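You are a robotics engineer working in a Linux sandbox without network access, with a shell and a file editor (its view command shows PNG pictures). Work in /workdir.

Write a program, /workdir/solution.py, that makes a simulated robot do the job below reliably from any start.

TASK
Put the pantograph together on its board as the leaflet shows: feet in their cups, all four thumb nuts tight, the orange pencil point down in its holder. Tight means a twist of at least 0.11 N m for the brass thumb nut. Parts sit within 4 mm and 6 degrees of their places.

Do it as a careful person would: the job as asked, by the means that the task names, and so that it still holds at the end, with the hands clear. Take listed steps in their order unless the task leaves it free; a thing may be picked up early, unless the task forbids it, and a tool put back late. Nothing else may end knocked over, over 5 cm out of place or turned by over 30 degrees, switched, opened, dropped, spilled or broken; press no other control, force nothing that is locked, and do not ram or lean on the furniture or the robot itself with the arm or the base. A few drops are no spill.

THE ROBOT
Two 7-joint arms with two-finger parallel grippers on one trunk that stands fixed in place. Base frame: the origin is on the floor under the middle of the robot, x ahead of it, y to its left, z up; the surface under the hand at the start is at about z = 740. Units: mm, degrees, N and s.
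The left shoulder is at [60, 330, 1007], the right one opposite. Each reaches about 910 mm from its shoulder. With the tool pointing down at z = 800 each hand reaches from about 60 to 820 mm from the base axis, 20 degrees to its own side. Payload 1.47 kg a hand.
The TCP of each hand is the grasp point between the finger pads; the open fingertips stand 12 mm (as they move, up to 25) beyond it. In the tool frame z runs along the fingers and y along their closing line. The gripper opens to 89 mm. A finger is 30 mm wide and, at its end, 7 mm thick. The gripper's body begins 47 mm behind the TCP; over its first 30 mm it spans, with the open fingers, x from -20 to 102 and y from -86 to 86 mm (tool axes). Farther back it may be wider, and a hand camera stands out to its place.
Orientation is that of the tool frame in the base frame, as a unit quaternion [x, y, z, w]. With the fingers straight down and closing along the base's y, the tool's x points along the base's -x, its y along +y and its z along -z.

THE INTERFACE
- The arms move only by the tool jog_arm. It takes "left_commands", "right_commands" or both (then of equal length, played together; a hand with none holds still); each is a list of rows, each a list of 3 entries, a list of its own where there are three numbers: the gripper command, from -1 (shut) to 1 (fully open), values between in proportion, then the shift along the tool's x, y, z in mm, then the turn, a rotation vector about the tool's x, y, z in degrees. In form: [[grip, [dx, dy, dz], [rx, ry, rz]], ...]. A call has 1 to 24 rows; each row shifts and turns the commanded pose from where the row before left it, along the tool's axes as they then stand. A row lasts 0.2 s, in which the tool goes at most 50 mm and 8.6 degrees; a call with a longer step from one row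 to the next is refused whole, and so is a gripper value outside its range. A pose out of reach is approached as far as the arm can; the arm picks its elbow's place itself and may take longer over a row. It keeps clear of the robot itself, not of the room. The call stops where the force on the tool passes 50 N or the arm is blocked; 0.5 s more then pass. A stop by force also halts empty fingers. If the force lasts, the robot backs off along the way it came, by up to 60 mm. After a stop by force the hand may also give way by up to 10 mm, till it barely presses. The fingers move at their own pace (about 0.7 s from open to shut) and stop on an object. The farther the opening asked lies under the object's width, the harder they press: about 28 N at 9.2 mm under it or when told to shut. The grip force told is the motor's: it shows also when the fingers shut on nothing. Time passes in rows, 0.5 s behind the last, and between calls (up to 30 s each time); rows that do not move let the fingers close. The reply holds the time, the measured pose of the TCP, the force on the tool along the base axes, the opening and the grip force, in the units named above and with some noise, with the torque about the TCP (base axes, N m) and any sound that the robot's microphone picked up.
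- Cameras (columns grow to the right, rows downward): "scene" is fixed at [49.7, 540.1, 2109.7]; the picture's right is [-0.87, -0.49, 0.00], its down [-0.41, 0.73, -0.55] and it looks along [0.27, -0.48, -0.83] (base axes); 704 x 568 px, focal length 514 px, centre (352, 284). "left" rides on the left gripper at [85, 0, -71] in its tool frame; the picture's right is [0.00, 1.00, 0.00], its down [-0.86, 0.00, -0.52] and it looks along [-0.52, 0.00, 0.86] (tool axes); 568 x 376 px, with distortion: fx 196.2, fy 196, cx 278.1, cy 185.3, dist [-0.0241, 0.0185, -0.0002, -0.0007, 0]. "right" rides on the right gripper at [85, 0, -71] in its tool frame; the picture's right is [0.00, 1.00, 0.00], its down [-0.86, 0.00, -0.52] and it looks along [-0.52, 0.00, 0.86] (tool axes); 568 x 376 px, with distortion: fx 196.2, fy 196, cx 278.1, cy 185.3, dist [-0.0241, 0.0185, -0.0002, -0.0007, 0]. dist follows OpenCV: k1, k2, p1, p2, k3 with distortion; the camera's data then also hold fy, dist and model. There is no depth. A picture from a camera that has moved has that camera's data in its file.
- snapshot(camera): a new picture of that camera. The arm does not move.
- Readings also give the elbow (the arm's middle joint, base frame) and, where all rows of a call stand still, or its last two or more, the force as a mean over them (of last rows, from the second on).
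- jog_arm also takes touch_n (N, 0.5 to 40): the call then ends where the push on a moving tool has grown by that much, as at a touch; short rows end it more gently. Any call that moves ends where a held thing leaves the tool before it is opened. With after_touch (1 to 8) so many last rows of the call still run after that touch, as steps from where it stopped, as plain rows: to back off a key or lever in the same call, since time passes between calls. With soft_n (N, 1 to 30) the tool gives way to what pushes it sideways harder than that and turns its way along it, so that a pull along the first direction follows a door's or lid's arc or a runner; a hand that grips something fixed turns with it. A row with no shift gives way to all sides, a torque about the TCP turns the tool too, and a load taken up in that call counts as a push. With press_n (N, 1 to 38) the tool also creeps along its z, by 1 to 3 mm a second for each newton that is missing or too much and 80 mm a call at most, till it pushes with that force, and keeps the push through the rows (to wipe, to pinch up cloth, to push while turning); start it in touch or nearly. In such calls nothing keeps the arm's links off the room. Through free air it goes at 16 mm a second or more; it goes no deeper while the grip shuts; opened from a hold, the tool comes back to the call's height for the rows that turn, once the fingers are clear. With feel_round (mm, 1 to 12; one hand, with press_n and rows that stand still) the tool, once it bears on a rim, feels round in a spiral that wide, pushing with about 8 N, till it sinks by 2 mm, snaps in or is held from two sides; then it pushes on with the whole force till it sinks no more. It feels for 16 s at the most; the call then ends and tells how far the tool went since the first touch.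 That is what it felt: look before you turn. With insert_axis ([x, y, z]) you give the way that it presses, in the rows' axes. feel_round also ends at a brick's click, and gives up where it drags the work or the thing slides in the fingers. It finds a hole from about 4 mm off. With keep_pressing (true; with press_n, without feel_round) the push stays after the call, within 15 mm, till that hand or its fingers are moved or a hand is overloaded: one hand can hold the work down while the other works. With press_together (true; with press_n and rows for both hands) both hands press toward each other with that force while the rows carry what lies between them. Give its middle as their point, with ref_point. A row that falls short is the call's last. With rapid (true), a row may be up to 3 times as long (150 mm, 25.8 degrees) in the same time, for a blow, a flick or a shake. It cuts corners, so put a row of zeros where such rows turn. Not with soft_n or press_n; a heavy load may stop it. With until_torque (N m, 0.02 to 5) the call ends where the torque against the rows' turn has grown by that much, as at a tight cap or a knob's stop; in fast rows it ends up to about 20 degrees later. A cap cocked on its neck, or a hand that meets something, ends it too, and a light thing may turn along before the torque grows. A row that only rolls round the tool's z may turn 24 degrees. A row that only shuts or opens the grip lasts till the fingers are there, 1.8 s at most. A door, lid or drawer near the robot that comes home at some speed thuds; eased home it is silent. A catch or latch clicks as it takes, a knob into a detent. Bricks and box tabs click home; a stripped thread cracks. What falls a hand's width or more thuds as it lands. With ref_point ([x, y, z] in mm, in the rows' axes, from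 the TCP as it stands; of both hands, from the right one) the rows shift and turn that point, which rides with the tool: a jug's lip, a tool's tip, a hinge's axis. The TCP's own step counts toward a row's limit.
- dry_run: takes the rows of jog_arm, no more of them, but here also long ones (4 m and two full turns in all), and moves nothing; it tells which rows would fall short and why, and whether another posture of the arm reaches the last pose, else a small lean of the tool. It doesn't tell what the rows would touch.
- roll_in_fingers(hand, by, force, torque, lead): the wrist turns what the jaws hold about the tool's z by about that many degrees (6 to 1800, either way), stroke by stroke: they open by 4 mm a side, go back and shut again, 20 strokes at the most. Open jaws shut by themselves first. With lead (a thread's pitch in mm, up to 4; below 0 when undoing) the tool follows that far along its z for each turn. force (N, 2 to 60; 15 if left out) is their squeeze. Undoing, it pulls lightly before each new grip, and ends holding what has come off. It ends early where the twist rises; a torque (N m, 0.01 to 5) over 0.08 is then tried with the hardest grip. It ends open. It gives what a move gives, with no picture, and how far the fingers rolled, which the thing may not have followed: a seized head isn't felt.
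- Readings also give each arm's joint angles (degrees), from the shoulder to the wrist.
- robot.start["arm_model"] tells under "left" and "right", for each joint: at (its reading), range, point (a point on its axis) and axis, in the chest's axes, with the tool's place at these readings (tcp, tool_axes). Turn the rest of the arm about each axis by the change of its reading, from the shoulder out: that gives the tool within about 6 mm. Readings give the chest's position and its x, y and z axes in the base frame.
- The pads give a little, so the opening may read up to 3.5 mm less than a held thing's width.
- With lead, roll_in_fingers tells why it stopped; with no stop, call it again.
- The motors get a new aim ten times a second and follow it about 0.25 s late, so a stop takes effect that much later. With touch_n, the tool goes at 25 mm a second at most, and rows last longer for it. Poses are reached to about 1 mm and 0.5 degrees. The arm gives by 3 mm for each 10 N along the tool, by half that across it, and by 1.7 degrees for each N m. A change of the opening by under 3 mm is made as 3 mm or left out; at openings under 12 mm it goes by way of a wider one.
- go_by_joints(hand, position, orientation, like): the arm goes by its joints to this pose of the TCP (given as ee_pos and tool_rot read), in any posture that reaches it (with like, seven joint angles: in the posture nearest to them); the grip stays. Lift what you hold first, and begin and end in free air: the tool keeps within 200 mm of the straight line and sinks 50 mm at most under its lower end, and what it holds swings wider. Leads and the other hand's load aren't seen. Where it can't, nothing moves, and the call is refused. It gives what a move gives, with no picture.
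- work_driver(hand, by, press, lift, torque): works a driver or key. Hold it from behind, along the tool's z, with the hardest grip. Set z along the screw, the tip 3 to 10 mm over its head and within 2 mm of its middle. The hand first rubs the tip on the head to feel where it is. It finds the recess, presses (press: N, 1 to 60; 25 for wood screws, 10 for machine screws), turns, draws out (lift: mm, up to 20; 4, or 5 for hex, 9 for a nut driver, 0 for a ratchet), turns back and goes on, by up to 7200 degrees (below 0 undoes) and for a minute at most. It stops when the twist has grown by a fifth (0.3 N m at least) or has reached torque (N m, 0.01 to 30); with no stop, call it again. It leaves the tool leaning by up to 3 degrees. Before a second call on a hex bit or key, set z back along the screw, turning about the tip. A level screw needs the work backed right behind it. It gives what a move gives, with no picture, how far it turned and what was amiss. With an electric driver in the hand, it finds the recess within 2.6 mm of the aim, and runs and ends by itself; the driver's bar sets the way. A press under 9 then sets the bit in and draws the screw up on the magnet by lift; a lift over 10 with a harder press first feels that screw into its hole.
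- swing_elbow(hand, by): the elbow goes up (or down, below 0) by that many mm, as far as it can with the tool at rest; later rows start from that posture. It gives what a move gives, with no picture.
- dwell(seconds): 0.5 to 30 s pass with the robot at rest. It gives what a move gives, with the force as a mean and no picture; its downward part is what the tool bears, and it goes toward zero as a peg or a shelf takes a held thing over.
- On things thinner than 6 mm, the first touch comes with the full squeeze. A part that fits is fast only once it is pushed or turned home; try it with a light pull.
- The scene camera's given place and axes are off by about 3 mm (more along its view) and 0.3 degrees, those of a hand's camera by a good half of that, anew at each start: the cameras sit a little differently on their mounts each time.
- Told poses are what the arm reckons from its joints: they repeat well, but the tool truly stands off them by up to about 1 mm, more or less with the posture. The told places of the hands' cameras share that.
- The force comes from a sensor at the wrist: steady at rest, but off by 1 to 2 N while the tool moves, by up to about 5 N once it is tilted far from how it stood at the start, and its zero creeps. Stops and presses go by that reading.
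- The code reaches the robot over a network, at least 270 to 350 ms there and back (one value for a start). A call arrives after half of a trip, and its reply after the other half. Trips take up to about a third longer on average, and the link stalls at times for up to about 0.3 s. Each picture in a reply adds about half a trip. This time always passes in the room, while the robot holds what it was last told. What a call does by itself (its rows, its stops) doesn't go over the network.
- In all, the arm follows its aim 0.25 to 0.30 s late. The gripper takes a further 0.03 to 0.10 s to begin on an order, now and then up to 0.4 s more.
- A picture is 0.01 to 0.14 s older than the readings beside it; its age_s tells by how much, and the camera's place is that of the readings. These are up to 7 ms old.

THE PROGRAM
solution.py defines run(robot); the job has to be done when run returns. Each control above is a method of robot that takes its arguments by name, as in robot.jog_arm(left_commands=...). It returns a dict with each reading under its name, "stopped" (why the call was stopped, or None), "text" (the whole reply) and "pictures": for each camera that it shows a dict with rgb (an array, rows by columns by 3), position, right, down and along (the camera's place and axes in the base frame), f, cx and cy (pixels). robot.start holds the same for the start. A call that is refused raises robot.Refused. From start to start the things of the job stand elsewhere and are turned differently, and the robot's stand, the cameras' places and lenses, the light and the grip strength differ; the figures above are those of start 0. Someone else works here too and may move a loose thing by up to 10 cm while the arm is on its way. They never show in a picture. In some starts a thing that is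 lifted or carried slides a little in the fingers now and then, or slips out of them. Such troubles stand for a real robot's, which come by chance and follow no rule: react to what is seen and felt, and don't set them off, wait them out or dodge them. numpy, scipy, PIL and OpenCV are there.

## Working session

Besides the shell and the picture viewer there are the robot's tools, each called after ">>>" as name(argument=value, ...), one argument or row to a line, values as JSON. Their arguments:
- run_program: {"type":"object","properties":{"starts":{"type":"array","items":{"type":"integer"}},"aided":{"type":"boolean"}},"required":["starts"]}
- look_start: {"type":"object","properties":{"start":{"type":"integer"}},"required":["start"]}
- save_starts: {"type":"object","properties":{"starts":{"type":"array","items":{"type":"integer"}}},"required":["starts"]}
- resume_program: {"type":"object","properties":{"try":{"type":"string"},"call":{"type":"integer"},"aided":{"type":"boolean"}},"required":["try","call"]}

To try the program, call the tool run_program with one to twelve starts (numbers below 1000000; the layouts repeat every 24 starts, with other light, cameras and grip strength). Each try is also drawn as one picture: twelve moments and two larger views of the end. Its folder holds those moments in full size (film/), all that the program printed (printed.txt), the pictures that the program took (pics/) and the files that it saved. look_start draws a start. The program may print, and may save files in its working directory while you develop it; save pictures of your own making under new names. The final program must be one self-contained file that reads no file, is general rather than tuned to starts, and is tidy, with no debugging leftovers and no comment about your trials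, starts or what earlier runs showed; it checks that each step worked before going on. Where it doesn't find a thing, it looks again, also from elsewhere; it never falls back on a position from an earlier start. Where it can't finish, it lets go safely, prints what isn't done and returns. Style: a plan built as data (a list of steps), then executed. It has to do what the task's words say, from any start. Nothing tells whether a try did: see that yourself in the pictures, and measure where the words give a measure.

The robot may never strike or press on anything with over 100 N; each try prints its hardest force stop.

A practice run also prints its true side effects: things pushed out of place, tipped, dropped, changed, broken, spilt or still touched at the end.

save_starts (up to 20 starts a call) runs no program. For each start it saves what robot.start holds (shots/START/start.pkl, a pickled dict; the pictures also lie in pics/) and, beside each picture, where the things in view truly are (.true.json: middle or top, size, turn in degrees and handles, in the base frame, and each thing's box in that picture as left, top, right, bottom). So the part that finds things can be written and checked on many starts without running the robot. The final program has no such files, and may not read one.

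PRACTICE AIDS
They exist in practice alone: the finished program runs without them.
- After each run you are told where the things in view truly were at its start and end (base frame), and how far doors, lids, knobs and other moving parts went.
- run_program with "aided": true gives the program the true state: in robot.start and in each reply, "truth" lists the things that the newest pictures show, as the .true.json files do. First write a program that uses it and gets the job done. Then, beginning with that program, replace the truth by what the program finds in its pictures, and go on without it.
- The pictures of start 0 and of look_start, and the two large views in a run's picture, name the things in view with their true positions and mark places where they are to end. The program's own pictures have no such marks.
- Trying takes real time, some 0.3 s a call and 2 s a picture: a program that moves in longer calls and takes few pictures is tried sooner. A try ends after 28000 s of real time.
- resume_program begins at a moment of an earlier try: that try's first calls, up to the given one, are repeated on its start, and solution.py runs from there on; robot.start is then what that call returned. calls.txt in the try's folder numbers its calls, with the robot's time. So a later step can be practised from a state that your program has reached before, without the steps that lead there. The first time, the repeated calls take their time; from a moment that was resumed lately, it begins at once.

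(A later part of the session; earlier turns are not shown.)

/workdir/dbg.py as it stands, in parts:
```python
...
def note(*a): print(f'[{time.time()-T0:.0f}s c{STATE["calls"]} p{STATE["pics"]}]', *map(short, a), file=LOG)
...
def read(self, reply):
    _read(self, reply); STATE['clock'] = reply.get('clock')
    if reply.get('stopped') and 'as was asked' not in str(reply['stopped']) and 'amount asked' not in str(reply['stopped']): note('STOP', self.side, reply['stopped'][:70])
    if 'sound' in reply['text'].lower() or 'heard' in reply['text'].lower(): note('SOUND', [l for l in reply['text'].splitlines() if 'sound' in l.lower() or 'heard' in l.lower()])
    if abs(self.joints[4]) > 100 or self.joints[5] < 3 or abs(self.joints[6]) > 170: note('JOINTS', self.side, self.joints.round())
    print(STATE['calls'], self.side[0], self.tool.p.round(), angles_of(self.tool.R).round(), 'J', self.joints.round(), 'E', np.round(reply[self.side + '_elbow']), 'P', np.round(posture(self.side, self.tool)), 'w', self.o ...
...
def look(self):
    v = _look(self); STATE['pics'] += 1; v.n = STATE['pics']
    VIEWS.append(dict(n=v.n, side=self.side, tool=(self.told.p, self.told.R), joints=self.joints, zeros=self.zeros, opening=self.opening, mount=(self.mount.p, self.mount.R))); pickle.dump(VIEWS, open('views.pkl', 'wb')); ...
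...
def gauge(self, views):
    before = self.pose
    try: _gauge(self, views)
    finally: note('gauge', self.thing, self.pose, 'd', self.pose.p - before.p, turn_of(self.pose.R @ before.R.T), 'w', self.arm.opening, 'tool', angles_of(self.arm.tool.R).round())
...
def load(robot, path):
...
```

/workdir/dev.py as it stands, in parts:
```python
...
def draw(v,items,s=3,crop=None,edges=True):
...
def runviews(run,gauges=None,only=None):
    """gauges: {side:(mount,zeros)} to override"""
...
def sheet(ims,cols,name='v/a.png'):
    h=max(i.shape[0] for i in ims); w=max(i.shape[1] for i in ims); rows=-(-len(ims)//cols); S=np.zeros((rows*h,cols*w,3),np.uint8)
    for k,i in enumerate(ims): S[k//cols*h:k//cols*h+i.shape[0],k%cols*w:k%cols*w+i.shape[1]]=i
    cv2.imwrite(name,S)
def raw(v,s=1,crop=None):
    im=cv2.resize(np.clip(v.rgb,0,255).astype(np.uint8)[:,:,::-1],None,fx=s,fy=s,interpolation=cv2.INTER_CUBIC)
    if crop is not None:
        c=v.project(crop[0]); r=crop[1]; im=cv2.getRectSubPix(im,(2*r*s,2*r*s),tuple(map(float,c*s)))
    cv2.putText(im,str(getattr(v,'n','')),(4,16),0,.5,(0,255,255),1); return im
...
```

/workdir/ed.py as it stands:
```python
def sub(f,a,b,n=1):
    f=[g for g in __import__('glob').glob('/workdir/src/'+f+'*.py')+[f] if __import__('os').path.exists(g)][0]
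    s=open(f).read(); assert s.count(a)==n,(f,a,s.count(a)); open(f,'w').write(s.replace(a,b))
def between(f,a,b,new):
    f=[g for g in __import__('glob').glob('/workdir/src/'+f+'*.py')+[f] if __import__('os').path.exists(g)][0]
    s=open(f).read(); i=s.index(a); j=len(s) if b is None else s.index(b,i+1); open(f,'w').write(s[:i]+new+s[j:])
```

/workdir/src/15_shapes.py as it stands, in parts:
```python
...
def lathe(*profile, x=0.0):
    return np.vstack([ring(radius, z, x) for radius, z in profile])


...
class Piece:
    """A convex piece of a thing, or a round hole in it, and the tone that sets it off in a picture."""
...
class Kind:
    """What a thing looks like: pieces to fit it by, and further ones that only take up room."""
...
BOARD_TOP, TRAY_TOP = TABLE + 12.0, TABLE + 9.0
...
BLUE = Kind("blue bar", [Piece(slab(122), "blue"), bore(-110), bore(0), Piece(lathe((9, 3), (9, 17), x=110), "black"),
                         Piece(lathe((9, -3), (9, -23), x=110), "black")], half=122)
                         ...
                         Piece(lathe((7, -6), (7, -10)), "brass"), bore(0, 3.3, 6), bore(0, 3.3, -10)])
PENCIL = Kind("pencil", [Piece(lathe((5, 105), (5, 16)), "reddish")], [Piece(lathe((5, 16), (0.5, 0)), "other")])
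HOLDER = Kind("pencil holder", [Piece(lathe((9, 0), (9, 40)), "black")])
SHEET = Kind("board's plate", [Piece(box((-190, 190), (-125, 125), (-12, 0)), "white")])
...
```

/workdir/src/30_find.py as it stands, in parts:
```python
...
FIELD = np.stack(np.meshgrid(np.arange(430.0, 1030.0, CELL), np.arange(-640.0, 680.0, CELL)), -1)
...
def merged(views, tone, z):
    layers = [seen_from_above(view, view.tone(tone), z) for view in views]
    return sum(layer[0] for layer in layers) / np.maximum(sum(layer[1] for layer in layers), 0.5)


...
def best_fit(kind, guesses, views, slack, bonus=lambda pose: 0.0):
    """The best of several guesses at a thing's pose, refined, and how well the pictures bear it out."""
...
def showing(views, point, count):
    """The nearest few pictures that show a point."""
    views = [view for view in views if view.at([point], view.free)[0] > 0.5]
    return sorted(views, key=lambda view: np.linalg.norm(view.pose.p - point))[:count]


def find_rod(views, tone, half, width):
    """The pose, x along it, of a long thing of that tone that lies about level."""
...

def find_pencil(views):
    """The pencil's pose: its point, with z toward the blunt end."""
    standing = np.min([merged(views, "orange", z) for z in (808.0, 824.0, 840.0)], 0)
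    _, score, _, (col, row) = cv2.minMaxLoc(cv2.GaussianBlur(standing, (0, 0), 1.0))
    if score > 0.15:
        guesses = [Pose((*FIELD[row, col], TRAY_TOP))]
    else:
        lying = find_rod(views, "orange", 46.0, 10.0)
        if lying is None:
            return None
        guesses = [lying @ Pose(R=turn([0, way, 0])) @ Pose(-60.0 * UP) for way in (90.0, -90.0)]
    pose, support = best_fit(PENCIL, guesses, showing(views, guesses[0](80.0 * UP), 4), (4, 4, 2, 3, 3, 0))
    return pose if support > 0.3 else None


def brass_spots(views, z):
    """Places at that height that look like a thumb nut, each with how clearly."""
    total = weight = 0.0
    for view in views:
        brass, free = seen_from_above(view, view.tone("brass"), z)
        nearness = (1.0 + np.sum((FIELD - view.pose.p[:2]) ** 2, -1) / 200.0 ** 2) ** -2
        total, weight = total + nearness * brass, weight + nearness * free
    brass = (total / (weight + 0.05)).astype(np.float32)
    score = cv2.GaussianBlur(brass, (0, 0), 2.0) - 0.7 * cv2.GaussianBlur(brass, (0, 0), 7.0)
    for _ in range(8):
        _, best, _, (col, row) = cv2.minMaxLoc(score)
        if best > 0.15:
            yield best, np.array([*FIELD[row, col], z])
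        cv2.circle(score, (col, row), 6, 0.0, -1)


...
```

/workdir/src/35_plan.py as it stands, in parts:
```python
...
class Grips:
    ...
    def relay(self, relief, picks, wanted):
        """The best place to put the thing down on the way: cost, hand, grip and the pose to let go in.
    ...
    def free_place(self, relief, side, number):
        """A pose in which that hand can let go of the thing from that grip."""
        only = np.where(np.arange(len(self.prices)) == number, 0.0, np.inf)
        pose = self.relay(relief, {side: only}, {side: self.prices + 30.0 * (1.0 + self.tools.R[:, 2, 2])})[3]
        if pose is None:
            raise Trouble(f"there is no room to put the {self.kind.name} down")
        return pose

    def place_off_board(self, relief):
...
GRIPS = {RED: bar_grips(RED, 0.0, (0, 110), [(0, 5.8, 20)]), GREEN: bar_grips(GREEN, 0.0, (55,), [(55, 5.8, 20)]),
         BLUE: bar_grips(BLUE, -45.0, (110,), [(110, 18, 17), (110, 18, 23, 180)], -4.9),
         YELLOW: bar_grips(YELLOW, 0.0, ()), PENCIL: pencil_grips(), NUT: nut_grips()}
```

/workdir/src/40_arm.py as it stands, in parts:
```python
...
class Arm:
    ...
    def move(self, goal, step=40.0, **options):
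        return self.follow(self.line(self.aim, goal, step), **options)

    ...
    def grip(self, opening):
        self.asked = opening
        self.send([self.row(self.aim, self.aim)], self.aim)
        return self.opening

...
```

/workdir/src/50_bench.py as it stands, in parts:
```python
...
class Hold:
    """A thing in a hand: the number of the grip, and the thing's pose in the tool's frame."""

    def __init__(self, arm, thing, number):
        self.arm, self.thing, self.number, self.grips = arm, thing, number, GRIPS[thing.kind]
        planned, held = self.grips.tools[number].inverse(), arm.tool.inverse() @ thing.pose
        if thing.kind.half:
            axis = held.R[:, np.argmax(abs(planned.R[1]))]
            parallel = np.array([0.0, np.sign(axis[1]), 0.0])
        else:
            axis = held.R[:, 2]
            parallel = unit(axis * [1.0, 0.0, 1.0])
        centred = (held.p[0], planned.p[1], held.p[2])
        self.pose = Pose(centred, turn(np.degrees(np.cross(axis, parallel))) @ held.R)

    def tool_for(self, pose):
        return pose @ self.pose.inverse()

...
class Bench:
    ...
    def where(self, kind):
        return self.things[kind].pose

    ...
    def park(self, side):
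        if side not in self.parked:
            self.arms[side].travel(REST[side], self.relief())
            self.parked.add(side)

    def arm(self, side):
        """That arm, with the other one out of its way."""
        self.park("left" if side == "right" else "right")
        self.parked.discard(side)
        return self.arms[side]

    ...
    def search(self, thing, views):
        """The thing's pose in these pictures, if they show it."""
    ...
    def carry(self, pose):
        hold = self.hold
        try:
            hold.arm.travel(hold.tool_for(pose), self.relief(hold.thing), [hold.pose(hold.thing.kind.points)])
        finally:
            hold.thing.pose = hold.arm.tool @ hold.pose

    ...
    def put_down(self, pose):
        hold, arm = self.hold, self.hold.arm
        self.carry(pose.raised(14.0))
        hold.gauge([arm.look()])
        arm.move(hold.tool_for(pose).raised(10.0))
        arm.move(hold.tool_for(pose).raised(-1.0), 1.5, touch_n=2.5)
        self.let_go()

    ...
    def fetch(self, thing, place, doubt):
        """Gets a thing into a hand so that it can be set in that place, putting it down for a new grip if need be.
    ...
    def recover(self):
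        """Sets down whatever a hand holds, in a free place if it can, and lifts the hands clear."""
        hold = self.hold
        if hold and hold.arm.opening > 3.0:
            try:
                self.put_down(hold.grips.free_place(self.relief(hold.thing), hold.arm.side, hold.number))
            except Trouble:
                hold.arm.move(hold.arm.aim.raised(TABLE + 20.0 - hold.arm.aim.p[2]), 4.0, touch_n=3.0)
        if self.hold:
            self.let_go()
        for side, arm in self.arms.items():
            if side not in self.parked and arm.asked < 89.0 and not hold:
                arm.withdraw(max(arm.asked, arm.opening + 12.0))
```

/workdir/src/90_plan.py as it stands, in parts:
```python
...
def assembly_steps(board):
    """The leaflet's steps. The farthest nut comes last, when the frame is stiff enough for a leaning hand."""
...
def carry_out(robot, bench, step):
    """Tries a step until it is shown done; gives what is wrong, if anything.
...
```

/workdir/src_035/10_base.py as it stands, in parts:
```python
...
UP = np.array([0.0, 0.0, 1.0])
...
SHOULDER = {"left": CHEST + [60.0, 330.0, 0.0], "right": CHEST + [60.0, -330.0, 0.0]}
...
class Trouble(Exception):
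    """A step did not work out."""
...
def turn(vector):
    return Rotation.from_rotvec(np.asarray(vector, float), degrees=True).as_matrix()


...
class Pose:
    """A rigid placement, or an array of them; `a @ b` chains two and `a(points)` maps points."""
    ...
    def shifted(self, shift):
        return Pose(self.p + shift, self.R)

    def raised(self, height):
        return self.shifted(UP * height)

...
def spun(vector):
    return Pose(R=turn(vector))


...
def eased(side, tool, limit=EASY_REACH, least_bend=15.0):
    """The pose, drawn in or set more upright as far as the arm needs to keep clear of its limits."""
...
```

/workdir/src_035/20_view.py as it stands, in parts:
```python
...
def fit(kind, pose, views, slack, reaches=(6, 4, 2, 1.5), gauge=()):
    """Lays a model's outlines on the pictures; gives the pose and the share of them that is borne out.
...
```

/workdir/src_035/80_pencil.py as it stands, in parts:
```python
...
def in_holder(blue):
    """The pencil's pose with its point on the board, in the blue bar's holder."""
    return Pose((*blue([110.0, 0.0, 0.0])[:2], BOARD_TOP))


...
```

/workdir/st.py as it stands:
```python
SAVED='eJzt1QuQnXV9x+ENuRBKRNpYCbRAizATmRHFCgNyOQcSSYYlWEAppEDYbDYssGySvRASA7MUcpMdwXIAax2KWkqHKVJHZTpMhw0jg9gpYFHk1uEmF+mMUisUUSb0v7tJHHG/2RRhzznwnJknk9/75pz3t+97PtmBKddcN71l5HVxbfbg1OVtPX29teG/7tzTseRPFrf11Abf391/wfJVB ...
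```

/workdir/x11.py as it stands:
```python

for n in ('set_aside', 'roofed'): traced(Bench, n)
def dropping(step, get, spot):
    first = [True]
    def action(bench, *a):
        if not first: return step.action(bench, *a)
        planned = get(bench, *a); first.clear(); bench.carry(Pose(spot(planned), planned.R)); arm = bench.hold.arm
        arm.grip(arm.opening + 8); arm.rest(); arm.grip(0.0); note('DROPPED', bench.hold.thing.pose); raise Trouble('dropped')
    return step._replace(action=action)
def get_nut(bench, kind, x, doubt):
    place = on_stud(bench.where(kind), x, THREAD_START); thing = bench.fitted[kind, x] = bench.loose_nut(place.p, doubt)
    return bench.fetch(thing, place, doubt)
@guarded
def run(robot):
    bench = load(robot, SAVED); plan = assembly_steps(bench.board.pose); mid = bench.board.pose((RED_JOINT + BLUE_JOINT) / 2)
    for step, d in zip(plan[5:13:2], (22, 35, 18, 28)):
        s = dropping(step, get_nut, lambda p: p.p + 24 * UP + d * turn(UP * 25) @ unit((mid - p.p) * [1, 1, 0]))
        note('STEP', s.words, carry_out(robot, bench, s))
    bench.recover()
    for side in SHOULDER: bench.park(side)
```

```bash
cd /workdir && awk '/^\[11[4-9][0-9]s|^\[1[23][0-9][0-9]s|^\[14[0-9][0-9]s|^\[150[0-9]s|^\[31[0-9][0-9]s|^\[32[0-9][0-9]s|^\[331/' runs/037_start26/log.txt | grep -E "nut_spots|locate|review|find_nut" | cut -c1-220
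```

```text
[1204s c207 p50] nut_spots [..] -> ([ 736. -346.  755.] [706.  86. 755.] [ 619. -340.  755.] [ 547. -298.  755.])
[1204s c207 p50] review -> None
[1352s c274 p71] nut_spots (. . .) -> ()
[1352s c274 p71] locate TROUBLE the thumb nut is not to be found
[1507s c338 p92] nut_spots (. . .) -> ([703.  92. 755.])
[1507s c338 p92] find_nut (. . .) [703.  92. 755.] -> <[704.9  86.1 761.8] y0.1 t4.7>
[1507s c338 p92] locate thumb nut -> (. . .)
[3163s c933 p201] nut_spots [..] -> ([ 619. -340.  755.] [547.  17. 755.])
[3163s c933 p201] review -> None
[3256s c976 p213] nut_spots (. . .) -> ()
[3256s c976 p213] locate TROUBLE the thumb nut is not to be found
[3317s c1013 p225] nut_spots (. . .) -> ([547.  17. 755.])
[3317s c1013 p225] find_nut (. . .) [547.  17. 755.] -> <[546.5  15.8 751.8] y65.5 t96.4>
[3317s c1013 p225] locate thumb nut -> (. . .)
```

```bash
cd /workdir && python3 - <<'E'
s=open('x11.py').read(); i=s.index('def get_nut')
open('x12.py','w').write(s[:i]+'''def get_pencil(bench, doubt): return bench.fetch(bench.parts[PENCIL], in_holder(bench.where(BLUE)), doubt)
@guarded
def run(robot):
    bench = load(robot, SAVED); plan = assembly_steps(bench.board.pose); B = bench.board.pose
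    for at in ((105, -62), (-15, 15), (30, -50), (-60, 70)):
        s = dropping(plan[-1], get_pencil, lambda p: B([*at, 54.0]))
        wrong = carry_out(robot, bench, s); note('STEP', s.words, wrong)
        if wrong: break
    bench.recover()
    for side in SHOULDER: bench.park(side)
''')
E
./st.sh 035_start26 s12; ./build.sh src/90_plan.py dbg.py st.py x12.py
```

```text
/workdir/runs/035_start26/s12.pkl calls 1193
2089 solution.py
```

>>> resume_program(
  try="035_start26",
  call=1193,
)

```text
start 26: the program ran to its end; ended at 4637 s after 1453 calls; force stops 0; side effects: pg pencil on the floor; picture: runs/038_start26/film.png
truly, at the start (base frame, mm): pantograph board middle [715.0, 45.0, 760.0], turned -95.0 degrees; red pantograph bar middle [683.0, 423.0, 768.0], turned -14.0 degrees; green pantograph bar middle [596.0, 367.0, 768.0], turned -33.0 degrees; blue pantograph bar middle [678.0, -209.0, 770.0], turned 1.0 degrees; yellow pantograph bar middle [679.0, -269.0, 773.0], turned 1.0 degrees; jumbo pencil middle [707.0, 480.0, 801.0], turned -104.0 degrees; brass thumb nut middle [699.0, -301.0, 757.0], turned -160.0 degrees; brass thumb nut middle [618.0, -338.0, 757.0], turned 15.0 degrees; brass thumb nut middle [546.0, -299.0, 757.0], turned -67.0 degrees; brass thumb nut middle [736.0, -347.0, 757.0], turned -165.0 degrees; upper bar board middle [679.0, -269.0, 755.0], turned -89.0 degrees
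truly, at the end (base frame, mm): pantograph board middle [715.0, 45.0, 760.0], turned -95.0 degrees; red pantograph bar middle [742.0, 134.0, 771.0], turned -47.0 degrees; green pantograph bar middle [692.0, 27.0, 771.0], turned -47.0 degrees; blue pantograph bar middle [730.0, -13.0, 772.0], turned -143.0 degrees; yellow pantograph bar middle [699.0, 101.0, 775.0], turned 37.0 degrees; jumbo pencil middle [358.0, 176.0, 5.0], turned 25.0 degrees; brass thumb nut middle [655.0, 67.0, 786.0], turned -61.0 degrees; brass thumb nut middle [620.0, -333.0, 757.0], turned 14.0 degrees; brass thumb nut middle [742.0, 134.0, 786.0], turned -101.0 degrees; brass thumb nut middle [730.0, -13.0, 786.0], turned -109.0 degrees; lower bar board middle [683.0, 423.0, 765.0], turned -104.0 degrees; upper bar board middle [679.0, -269.0, 755.0], turned -89.0 degrees
```

```bash
cd /workdir && grep -E "RETRY|STEP|check|set_aside|pick |put_down|DROPPED|Traceback|STOP|SOUND|coax|find_pencil|pencil_seated|insert" runs/038_start26/log.txt | cut -c1-170 | sed -E 's/\(\. \. \.\)//' | head -40
```

```text
[3520s c12 p5] find_pencil  -> <[707.1 479.  748.4] y0.0 t0.7>
[3551s c27 p7] pick pencil left 36 <[706.6 478.  853.3] y90.0 t170.6>  -> None
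[3566s c30 p7] SOUND (heard: thud)
[3567s c31 p7] DROPPED <[641.4 -54.8 804.5] y-30.0 t0.0>
[3567s c31 p7] RETRY set the pencil in its holder dropped
[3589s c44 p10] find_pencil  -> <[625.5 -82.6 765.6] y-172.1 t101.9>
[3614s c56 p13] find_pencil  -> <[625.9 -82.3 768.3] y-176.5 t102.4>
[3652s c74 p15] pick pencil left 242 <[548.5 -97.9 775.7] y-7.5 t125.9>  -> None
[3716s c90 p17] insert [ 0. -0.  0.] 1.02 [0.84 0.18 1.02] [0.8 0.9 3.2]
[3743s c103 p20] pencil_seated 0.97 [ 0.76  0.14 -0.61] <[642.6 -79.2 751.4] y-0.0 t1.5>
[3743s c103 p20] STEP set the pencil in its holder None
[3760s c112 p23] find_pencil  -> <[643.1 -78.8 751.9] y-0.0 t1.9>
[3788s c125 p25] pick pencil right 33 <[640.  -80.  856.9] y-75.0 t178.1>  -> None
[3795s c127 p25] RETRY set the pencil in its holder the right hand did not get to [731.  57. 911.]: out of reach
[3811s c130 p25] SOUND (heard: thud)
[3813s c131 p25] SOUND (heard: thud, thud)
[3832s c141 p28] find_pencil  -> None
[3879s c169 p36] find_pencil [..] -> None
[3931s c200 p44] find_pencil [..] -> None
[3931s c200 p44] RETRY set the pencil in its holder the pencil is not to be found
[3982s c231 p52] find_pencil [..] -> None
[4032s c262 p60] find_pencil [..] -> None
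[4079s c293 p68] find_pencil [..] -> None
[4131s c324 p76] find_pencil [..] -> None
[4131s c324 p76] RETRY set the pencil in its holder the pencil is not to be found
[4192s c355 p84] find_pencil [..] -> None
[4252s c386 p92] find_pencil [..] -> None
[4309s c417 p100] find_pencil [..] -> None
[4309s c417 p100] RETRY set the pencil in its holder the pencil is not to be found
[4363s c448 p108] find_pencil [..] -> None
[4411s c479 p116] find_pencil [..] -> None
[4464s c510 p124] find_pencil [..] -> None
[4464s c510 p124] RETRY set the pencil in its holder the pencil is not to be found
[4517s c541 p132] find_pencil [..] -> None
[4577s c575 p140] find_pencil [..] -> None
[4635s c606 p148] find_pencil [..] -> None
[4691s c640 p156] find_pencil [..] -> None
[4691s c640 p156] RETRY set the pencil in its holder the pencil is not to be found
[4746s c671 p164] find_pencil [..] -> None
[4799s c702 p172] find_pencil [..] -> None
```

```bash
cd /workdir && awk '/^\[37[89][0-9]s|^\[38[0-3][0-9]s/' runs/038_start26/log.txt | cut -c1-200; grep -E "^(12[4-9]|13[0-3]) " runs/038_start26/joints.txt | sed -E 's/ E \[[^]]*\]//' | cut -c1-200
```

```text
[3788s c125 p25]   fit gauge pencil (25) s 0.86 <[ -0.2  -0.1 104.6] y-0.0 t179.1> d [-0.23  0.05 -0.04] [-0.   -0.87 -0.  ]
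[3788s c125 p25] gauge pencil <[ -0.2  -0.1 104.6] y-0.0 t179.1> d [-0.23 -0.05  0.04] [ 0.    0.87 -0.  ] w 10.00 tool [-75.  -0.   2.]
[3788s c125 p25] pick pencil right 33 <[640.  -80.  856.9] y-75.0 t178.1> (. . .) -> None
[3795s c127 p25] RETRY set the pencil in its holder the right hand did not get to [731.  57. 911.]: out of reach
[3795s c127 p25] relay -> (inf None None None)
[3811s c130 p25] SOUND (heard: thud)
[3811s c130 p25] recover -> None
[3813s c131 p25] SOUND (heard: thud, thud)
[3832s c141 p28] find_pencil (. . .) -> None
124 r [639. -80. 905.] [-75.  -0.   2.] J [ 34.  34. -14.  82.   9.  64.  93.] P [566.  -0.  63.  98.] w 10.0 F [-1.1  0.2 -0.7] [-0.05 -0.13 -0.03]
126 r [673.  24. 911.] [-75.  -1.   0.] J [ 32.  65. -11.  26.  10.  89. 102.] P [648.   1.  88. 104.] w 10.0 F [-1.   0.2 -0.6] [-0.04 -0.1  -0.02]
127 r [673.  24. 911.] [-75.  -1.   0.] J [ 32.  65. -11.  26.  10.  89. 102.] P [648.   1.  88. 104.] w 10.0 F [-0.9  0.2 -0.5] [-0.04 -0.1  -0.03]
128 r [674.  24. 857.] [-75.  -1.   0.] J [ 34.  61. -11.  43.  11.  77. 101.] P [638.   1.  76. 104.] w 10.0 F [-0.7  0.4  0. ] [-0.06 -0.03 -0.02]
129 r [674.  24. 857.] [-75.  -1.   0.] J [ 34.  61. -11.  43.  11.  77. 101.] P [638.   1.  76. 104.] w 23.5 F [-0.6  0.4 -0.2] [-0.08 -0.05 -0.02]
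130 r [674.  24. 887.] [-75.  -1.   0.] J [ 33.  61. -11.  38.  11.  82. 101.] P [644.   1.  81. 104.] w 23.5 F [-1.1  0.2 -0.5] [-0.04 -0.12 -0.02]
131 r [674.  23. 887.] [-75.  -1.   0.] J [ 33.  61. -11.  37.  11.  82. 101.] P [643.   1.  81. 104.] w 88.5 F [-0.6  0.1 -0.6] [-0.04 -0.04 -0.01]
132 r [664.  26. 899.] [105.   1.  -5.] J [ 22.  49.  17.  58. -14.  69. -68.] P [618.  -0.  68. -74.] w 88.5 F [-1.5  0.3 -0.8] [-0.06 -0.19 -0.03]
133 r [664.  26. 899.] [105.   1.  -5.] J [ 22.  49.  17.  58. -14.  69. -68.] P [618.  -0.  68. -74.] w 88.5 F [-1.5  0.4 -0.7] [-0.07 -0.2  -0.03]
```

```bash
cd /workdir && python3 - <<'E'
from ed import *
sub('35','''        """A pose in which that hand can let go of the thing from that grip."""
        only = np.where(np.arange(len(self.prices)) == number, 0.0, np.inf)
        pose = self.relay(relief, {side: only}, {side: self.prices + 30.0 * (1.0 + self.tools.R[:, 2, 2])})[3]
        if pose is None:
            raise Trouble(f"there is no room to put the {self.kind.name} down")
        return pose
''','''        """A pose in which that hand can let go of the thing from that grip, if there is one."""
        only = np.where(np.arange(len(self.prices)) == number, 0.0, np.inf)
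        return self.relay(relief, {side: only}, {side: self.prices + 30.0 * (1.0 + self.tools.R[:, 2, 2])})[3]
''')
sub('50','''    """A thing in a hand: the number of the grip, and the thing's pose in the tool's frame."""
''','''    """A thing in a hand: the number of the grip, where the thing was taken from, and its pose in the tool's frame."""
''')
sub('50','''        self.arm, self.thing, self.number, self.grips = arm, thing, number, GRIPS[thing.kind]
''','''        self.arm, self.thing, self.number, self.grips, self.origin = arm, thing, number, GRIPS[thing.kind], thing.pose
''')
sub('50','''        self.carry(pose.raised(14.0))
        hold.gauge([arm.look()])
        arm.move(hold.tool_for(pose).raised(10.0))
''','''        self.carry(pose.raised(hold.grips.lift - 10.0))
        hold.gauge([arm.look()])
        arm.move(hold.tool_for(pose).raised(hold.grips.lift - 14.0))
''')
sub('50','''        """Sets down whatever a hand holds, in a free place if it can, and lifts the hands clear."""
''','''        """Sets down whatever a hand holds, in a free place or else where it came from, and lifts the hands clear."""
''')
sub('50','''hold.arm.side, hold.number))
''','''hold.arm.side, hold.number) or hold.origin)
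''')
s=open('x12.py').read()
s=s.replace("bench.carry(Pose(spot(planned), planned.R)); arm = bench.hold.arm","arm = bench.hold.arm; bench.carry(eased(arm.side, bench.hold.tool_for(Pose(spot(planned), planned.R)), 630.0) @ bench.hold.pose)")
s=s.replace("""    for at in ((105, -62), (-15, 15), (30, -50), (-60, 70)):
""","""    get_pencil(bench, 0); bench.carry(in_holder(bench.where(BLUE)).raised(60) @ Pose(R=bench.hold.thing.pose.R)); bench.recover()
    for at in ((-15, 15), (30, -30), (70, 40), (-60, 0)):
""")
open('x12.py','w').write(s)
E
./build.sh src/90_plan.py dbg.py st.py x12.py
```

```text
2087 solution.py
```

>>> resume_program(
  try="035_start26",
  call=1193,
)

```text
start 26: the program ran to its end; ended at 2432 s after 26 calls; force stops 0; side effects: pg pencil is still touched; picture: runs/039_start26/film.png
truly, at the start (base frame, mm): pantograph board middle [715.0, 45.0, 760.0], turned -95.0 degrees; red pantograph bar middle [683.0, 423.0, 768.0], turned -14.0 degrees; green pantograph bar middle [596.0, 367.0, 768.0], turned -33.0 degrees; blue pantograph bar middle [678.0, -209.0, 770.0], turned 1.0 degrees; yellow pantograph bar middle [679.0, -269.0, 773.0], turned 1.0 degrees; jumbo pencil middle [707.0, 480.0, 801.0], turned -104.0 degrees; brass thumb nut middle [699.0, -301.0, 757.0], turned -160.0 degrees; brass thumb nut middle [618.0, -338.0, 757.0], turned 15.0 degrees; brass thumb nut middle [546.0, -299.0, 757.0], turned -67.0 degrees; brass thumb nut middle [736.0, -347.0, 757.0], turned -165.0 degrees; upper bar board middle [679.0, -269.0, 755.0], turned -89.0 degrees
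truly, at the end (base frame, mm): pantograph board middle [715.0, 45.0, 760.0], turned -95.0 degrees; red pantograph bar middle [742.0, 134.0, 771.0], turned -47.0 degrees; green pantograph bar middle [693.0, 28.0, 771.0], turned -47.0 degrees; blue pantograph bar middle [731.0, -12.0, 772.0], turned -143.0 degrees; yellow pantograph bar middle [699.0, 101.0, 775.0], turned 37.0 degrees; jumbo pencil middle [619.0, -60.0, 866.0], turned -104.0 degrees; brass thumb nut middle [655.0, 68.0, 786.0], turned -61.0 degrees; brass thumb nut middle [620.0, -333.0, 757.0], turned 14.0 degrees; brass thumb nut middle [742.0, 134.0, 786.0], turned -101.0 degrees; brass thumb nut middle [730.0, -13.0, 786.0], turned -109.0 degrees; upper bar board middle [679.0, -269.0, 755.0], turned -89.0 degrees; pantograph leaflet middle [987.0, 52.0, 873.0], turned -86.0 degrees
Trouble('the left hand did not get to [641. -80. 917.]: out of reach')
```

```bash
cd /workdir && python3 - <<'E'
s=open('x12.py').read()
s=s.replace("bench.carry(in_holder(bench.where(BLUE)).raised(60) @ Pose(R=bench.hold.thing.pose.R))","bench.carry(bench.hold.thing.pose.shifted([-40, -100, 10]))")
open('x12.py','w').write(s)
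E
./build.sh src/90_plan.py dbg.py st.py x12.py
```

```text
2087 solution.py
```

>>> resume_program(
  try="035_start26",
  call=1193,
)

```text
start 26: the program ran to its end; ended at 5017 s after 1553 calls; force stops 0; side effects: none; picture: runs/040_start26/film.png
truly, at the start (base frame, mm): pantograph board middle [715.0, 45.0, 760.0], turned -95.0 degrees; red pantograph bar middle [683.0, 423.0, 768.0], turned -14.0 degrees; green pantograph bar middle [596.0, 367.0, 768.0], turned -33.0 degrees; blue pantograph bar middle [678.0, -209.0, 770.0], turned 1.0 degrees; yellow pantograph bar middle [679.0, -269.0, 773.0], turned 1.0 degrees; jumbo pencil middle [707.0, 480.0, 801.0], turned -104.0 degrees; brass thumb nut middle [699.0, -301.0, 757.0], turned -160.0 degrees; brass thumb nut middle [618.0, -338.0, 757.0], turned 15.0 degrees; brass thumb nut middle [546.0, -299.0, 757.0], turned -67.0 degrees; brass thumb nut middle [736.0, -347.0, 757.0], turned -165.0 degrees; upper bar board middle [679.0, -269.0, 755.0], turned -89.0 degrees
truly, at the end (base frame, mm): pantograph board middle [715.0, 45.0, 760.0], turned -95.0 degrees; red pantograph bar middle [742.0, 134.0, 771.0], turned -47.0 degrees; green pantograph bar middle [693.0, 28.0, 771.0], turned -47.0 degrees; blue pantograph bar middle [731.0, -12.0, 772.0], turned -143.0 degrees; yellow pantograph bar middle [699.0, 101.0, 775.0], turned 37.0 degrees; jumbo pencil middle [778.0, 46.0, 769.0], turned 80.0 degrees; brass thumb nut middle [655.0, 68.0, 786.0], turned -61.0 degrees; brass thumb nut middle [620.0, -333.0, 757.0], turned 14.0 degrees; brass thumb nut middle [742.0, 134.0, 786.0], turned -101.0 degrees; brass thumb nut middle [730.0, -13.0, 786.0],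 turned -109.0 degrees; lower bar board middle [683.0, 423.0, 765.0], turned -104.0 degrees; upper bar board middle [679.0, -269.0, 755.0], turned -89.0 degrees
```

```bash
cd /workdir && grep -E "RETRY|STEP|check|set_aside|pick |put_down|DROPPED|Traceback|STOP|SOUND|coax|find_pencil|pencil_seated|insert|roofed.*True" runs/040_start26/log.txt | cut -c1-150 | sed -E 's/\(\. \. \.\)//' | head -60; grep -c coax runs/040_start26/log.txt
```

```text
[25s c12 p5] find_pencil  -> <[707.  479.  748.5] y0.0 t0.7>
[53s c25 p7] pick pencil left 36 <[706.7 477.9 853.4] y90.0 t170.6>  -> None
[80s c33 p8] put_down <[707.1 479.1 748.5] y90.0 t0.7> -> None
[99s c43 p11] find_pencil  -> <[706.2 479.5 748.2] y0.0 t0.3>
[128s c55 p13] pick pencil left 36 <[704.7 479.9 853.1] y-15.0 t170.3>  -> None
[145s c59 p13] DROPPED <[730.9  58.8 805.3] y-29.8 t0.1>
[145s c59 p13] RETRY set the pencil in its holder dropped
[169s c71 p16] find_pencil  -> <[780.3  46.5 748.2] y-0.0 t0.8>
[193s c80 p19] find_pencil  -> None
[252s c108 p27] find_pencil [..] -> <[735.1  20.1 754.2] y29.6 t72.4>
[282s c119 p30] find_pencil  -> None
[282s c119 p30] RETRY set the pencil in its holder the pencil is not to be found
[336s c147 p38] find_pencil [..] -> <[834.7  82.7 792. ] y-150.4 t107.9>
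[364s c158 p41] find_pencil  -> None
[420s c186 p49] find_pencil [..] -> <[735.4  20.  753.7] y29.6 t72.3>
[451s c197 p52] find_pencil  -> None
[512s c225 p60] find_pencil [..] -> <[735.1  20.  754. ] y29.6 t72.2>
[541s c236 p63] find_pencil  -> None
[541s c236 p63] RETRY set the pencil in its holder the pencil is not to be found
[597s c264 p71] find_pencil [..] -> <[735.1  20.  753.9] y29.6 t72.3>
[626s c275 p74] find_pencil  -> None
[680s c303 p82] find_pencil [..] -> <[735.4  20.2 753.8] y29.6 t72.2>
[709s c314 p85] find_pencil  -> None
[767s c342 p93] find_pencil [..] -> <[735.1  20.  754.2] y29.6 t72.2>
[793s c353 p96] find_pencil  -> None
[793s c353 p96] RETRY set the pencil in its holder the pencil is not to be found
[847s c381 p104] find_pencil [..] -> <[735.   19.8 754. ] y29.6 t72.2>
[876s c392 p107] find_pencil  -> None
[923s c420 p115] find_pencil [..] -> <[834.8  82.7 792.1] y-150.4 t108.0>
[950s c431 p118] find_pencil  -> None
[999s c459 p126] find_pencil [..] -> None
[999s c459 p126] RETRY set the pencil in its holder the pencil is not to be found
[1051s c490 p134] find_pencil [..] -> <[835.2  82.7 791.9] y-150.4 t107.8>
[1077s c501 p137] find_pencil  -> None
[1128s c529 p145] find_pencil [..] -> <[735.   20.  754.2] y29.6 t72.2>
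[1151s c540 p148] find_pencil  -> None
[1202s c568 p156] find_pencil [..] -> <[735.2  20.1 753.9] y29.6 t72.3>
[1225s c579 p159] find_pencil  -> None
[1225s c579 p159] RETRY set the pencil in its holder the pencil is not to be found
[1271s c607 p167] find_pencil [..] -> <[735.2  19.9 753.5] y29.6 t72.2>
[1298s c618 p170] find_pencil  -> None
[1351s c646 p178] find_pencil [..] -> <[735.   20.  754.2] y29.7 t72.3>
[1378s c657 p181] find_pencil  -> None
[1426s c685 p189] find_pencil [..] -> <[734.8  20.  754.3] y29.6 t72.3>
[1447s c696 p192] find_pencil  -> None
[1447s c696 p192] RETRY set the pencil in its holder the pencil is not to be found
[1488s c724 p200] find_pencil [..] -> <[735.3  20.1 753.8] y29.6 t72.1>
[1508s c735 p203] find_pencil  -> None
[1558s c763 p211] find_pencil [..] -> <[735.1  20.3 753.9] y28.2 t72.3>
[1583s c774 p214] find_pencil  -> None
[1629s c802 p222] find_pencil [..] -> <[735.1  19.9 753.7] y29.6 t72.2>
[1652s c813 p225] find_pencil  -> None
[1652s c813 p225] RETRY set the pencil in its holder the pencil is not to be found
[1696s c841 p233] find_pencil [..] -> <[735.1  20.2 753.8] y28.3 t72.4>
[1721s c852 p236] find_pencil  -> None
[1782s c883 p244] find_pencil [..] -> <[735.4  19.9 753.7] y29.7 t72.1>
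[1813s c894 p247] find_pencil  -> None
[1867s c922 p255] find_pencil [..] -> <[735.1  19.9 754. ] y29.6 t72.2>
[1892s c933 p258] find_pencil  -> None
[1892s c933 p258] RETRY set the pencil in its holder the pencil is not to be found
0
```

```bash
cd /workdir && python3 - <<'E'
from t22 import *
V=runviews('040',None,range(14,31)); c=np.array([778,46,769.])
sheet([raw(V[n],3,(c,65)) for n in (14,15,16,17,18,19,28,29,30)],3)
E
```

```text
(no output)
```

View /workdir/v/a.png

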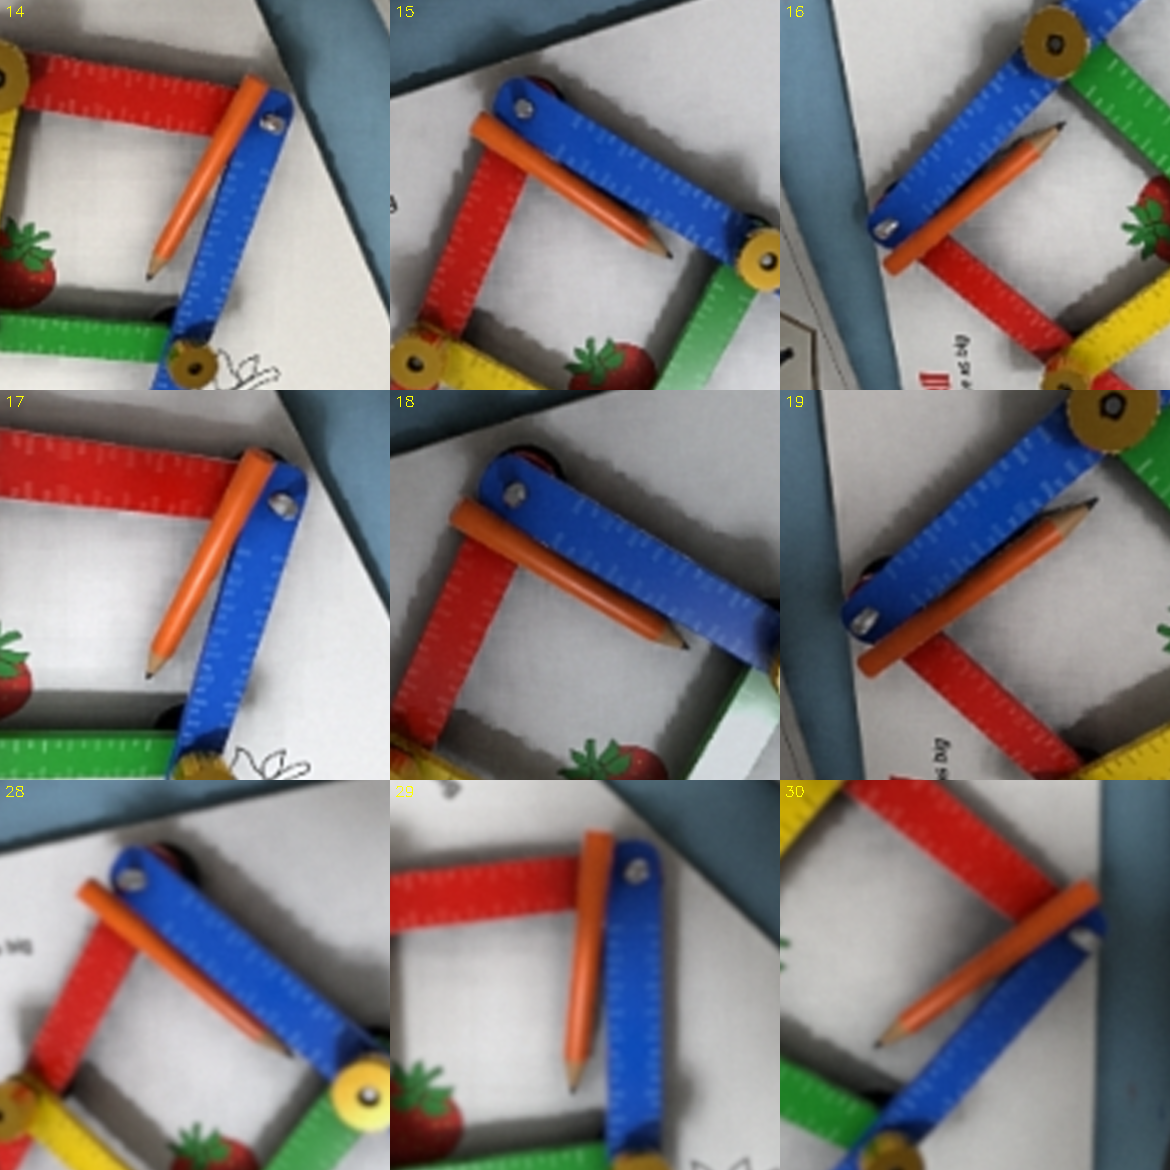

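```bash
cd /workdir && python3 - <<'E'
from ed import *
sub('15','''PENCIL = Kind("pencil", [Piece(lathe((5, 105), (5, 16)), "reddish")], [Piece(lathe((5, 16), (0.5, 0)), "other")])
''','''POINT = Kind("pencil's point", [Piece(lathe((5, 16), (0.5, 0)), "other")])
PENCIL = Kind("pencil", [Piece(lathe((5, 105), (5, 16)), "reddish")], POINT.solids)
''')
between('30','def find_pencil','def brass_spots','''def find_pencil(views):
    """The pencil's pose, standing or lying: its point, with z toward the blunt end."""
    slack, tries = (4, 4, 2, 3, 3, 0), [(None, 0.3)]
    standing = np.min([merged(views, "orange", z) for z in (808.0, 824.0, 840.0)], 0)
    _, score, _, (col, row) = cv2.minMaxLoc(cv2.GaussianBlur(standing, (0, 0), 1.0))
    if score > 0.15:
        guess = Pose((*FIELD[row, col], TRAY_TOP))
        tries.append(best_fit(PENCIL, [guess], showing(views, guess(80.0 * UP), 4), slack))
    rod = find_rod(views, "orange", 46.0, 10.0)
    if rod:
        near = showing(views, rod.p, 4)
        pose, support = best_fit(PENCIL, [rod @ spun([0, tilt, 0]) @ Pose(-60.5 * UP) for tilt in (90, 75, 105, 60, 120)], near, slack)
        ways = [pose, pose @ Pose(121.0 * UP, turn([180, 0, 0]))]
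        note("ways", support, *[fit(POINT, way, near, (0.3, 0.3, 2, 0, 0, 0), (2, 1.5))[1] for way in ways], tries[-1][1])
        tries.append((max(ways, key=lambda way: fit(POINT, way, near, (0.3, 0.3, 2, 0, 0, 0), (2, 1.5))[1]), support))
    return max(tries, key=lambda item: item[1])[0]


''')
E
cat > t40.py <<'E'
from t22 import *
import re,t22
def note(*a): OUT.append(' '.join('%.2f'%x for x in a[1:]))
t22.note=note
for run in sys.argv[1:]:
    L=[l for l in open(glob.glob(f'runs/{run}*')[0]+'/log.txt') if 'find_pencil' in l][:9]
    for l in L:
        p=int(re.search(r' p(\d+)\]',l).group(1)); n=8 if '[..]' in l else 3
        if p==16: p=10
        V=list(runviews(run,None,range(p-n+1,p+1)).values()); OUT=[]; r=find_pencil(V)
        print(run[4:],p,n,l.split('->')[1].strip(),'=>',r and (r.p.round(),round(r.tilt)),*OUT,flush=True)
E
sed -i 's/if p==16: p=10/if p==16 and n==8: p=10/' t40.py; python3 t40.py 040_start26 038_start26 035_start45 035_start37 035_start33 | sed 's/array//'
```

```text
start26 5 3 <[707.  479.  748.5] y0.0 t0.7> => (([707., 479., 749.]), 1) 0.24 0.03 0.16 0.72
start26 11 3 <[706.2 479.5 748.2] y0.0 t0.3> => (([706., 480., 748.]), 0) 0.24 0.01 0.21 0.73
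start26 16 3 <[780.3  46.5 748.2] y-0.0 t0.8> => (([736.,  20., 751.]), 71) 0.80 0.64 0.09 0.32
start26 19 3 None => (([736.,  20., 752.]), 71) 0.81 0.57 0.10 0.27
start26 27 8 <[735.1  20.1 754.2] y29.6 t72.4> => (([735.,  20., 754.]), 72) 0.80 0.47 0.11 0.30
start26 30 3 None => (([736.,  21., 753.]), 72) 0.76 0.47 0.04 0.11
start26 38 8 <[834.7  82.7 792. ] y-150.4 t107.9> => (([737.,  21., 754.]), 71) 0.79 0.52 0.06 0.30
start26 41 3 None => (([736.,  20., 753.]), 72) 0.74 0.48 0.01 0.13
start26 49 8 <[735.4  20.  753.7] y29.6 t72.3> => (([736.,  20., 753.]), 72) 0.79 0.51 0.07 0.30
start26 5 3 <[707.1 479.  748.4] y0.0 t0.7> => (([707., 479., 748.]), 1) 0.24 0.04 0.16 0.72
start26 10 3 <[625.5 -82.6 765.6] y-172.1 t101.9> => (([621., -83., 769.]), 106) 0.90 0.31 0.40 0.30
start26 13 3 <[625.9 -82.3 768.3] y-176.5 t102.4> => (([625., -82., 768.]), 103) 0.86 0.24 0.40 0.30
start26 23 3 <[643.1 -78.8 751.9] y-0.0 t1.9> => (([643., -79., 752.]), 2) 0.14 0.07 0.04 0.71
start26 28 3 None => None 0.13 0.15 0.11 0.30
start26 36 8 None => None 0.11 0.03 0.03 0.30
start26 44 8 None => None 0.12 0.06 0.05 0.30
start26 52 8 None => None 0.12 0.07 0.05 0.30
start26 60 8 None => None 0.11 0.03 0.02 0.30
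start45 10 8 <[714.6 323.5 748.7] y0.0 t0.8> => (([713., 322., 751.]), 1) 0.26 0.22 0.10 0.69
start45 133 3 <[714.5 323.3 748.6] y0.0 t0.8> => (([714., 323., 749.]), 1) 0.22 0.14 0.06 0.71
start45 139 3 <[ 521.5 -110.7  756.5] y80.8 t89.9> => (([ 521., -111.,  756.]), 90) 0.90 0.52 0.20 0.30
start37 10 8 <[706.1 382.2 749.3] y0.0 t1.2> => (([706., 384., 749.]), 1) 0.30 0.06 0.00 0.71
start37 147 3 <[706.2 383.5 748.5] y0.0 t0.8> => (([706., 383., 748.]), 1) 0.19 0.00 0.01 0.72
start37 152 3 <[694.  200.6 748.5] y-0.0 t2.9> => (([701., 267., 761.]), 99) 0.92 0.08 0.24 0.32
start37 155 3 None => (([701., 265., 760.]), 98) 0.92 0.07 0.31 0.19
start37 163 8 <[701.5 267.4 760.6] y-96.2 t98.2> => (([689., 148., 742.]), 80) 0.90 0.26 0.24 0.30
start37 166 3 <[698.6 267.9 753.3] y-93.9 t94.4> => (([703., 262., 767.]), 105) 0.93 0.14 0.17 0.30
start33 10 8 <[706.  463.4 747.9] y0.0 t0.6> => (([705., 464., 746.]), 1) 0.18 0.03 0.13 0.78
start33 107 8 <[706.2 462.9 748.1] y0.0 t0.7> => (([706., 463., 748.]), 1) 0.26 0.17 0.09 0.79
start33 186 8 <[706.4 463.1 747.9] y0.0 t0.6> => (([706., 463., 748.]), 1) 0.26 0.17 0.09 0.79
start33 211 3 <[705.6 462.5 748.3] y0.0 t0.8> => (([706., 462., 748.]), 1) 0.24 0.04 0.16 0.73
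start33 224 3 <[553.2 171.8 756. ] y120.6 t89.4> => (([553., 172., 756.]), 90) 0.85 0.05 0.53 0.30
start33 227 3 <[552.9 171.7 756.5] y120.5 t89.8> => (([554., 171., 757.]), 90) 0.82 0.02 0.44 0.30
start33 235 8 <[553.  171.8 756.4] y-59.5 t90.1> => (([553., 172., 756.]), 90) 0.85 0.17 0.52 0.30
start33 238 3 <[552.8 171.9 757. ] y119.4 t90.0> => (([554., 170., 757.]), 90) 0.82 0.02 0.42 0.30
start33 241 3 <[553.  171.7 756.7] y120.3 t89.9> => (([554., 171., 757.]), 90) 0.82 0.02 0.44 0.30
```

```bash
cd /workdir && python3 - <<'E'
from t22 import *
ims=[]
for run,ns in (('038',(11,12,13)),('035_start37',(150,151,152)),('035_start37',(164,165,166))):
    V=list(runviews(run,None,ns).values()); p=find_pencil(V)
    for v in V: ims.append(draw(v,[(PENCIL,p),(POINT,p)],3,(p(50*UP),65),False))
sheet(ims,3)
E
```

```text
(no output)
```

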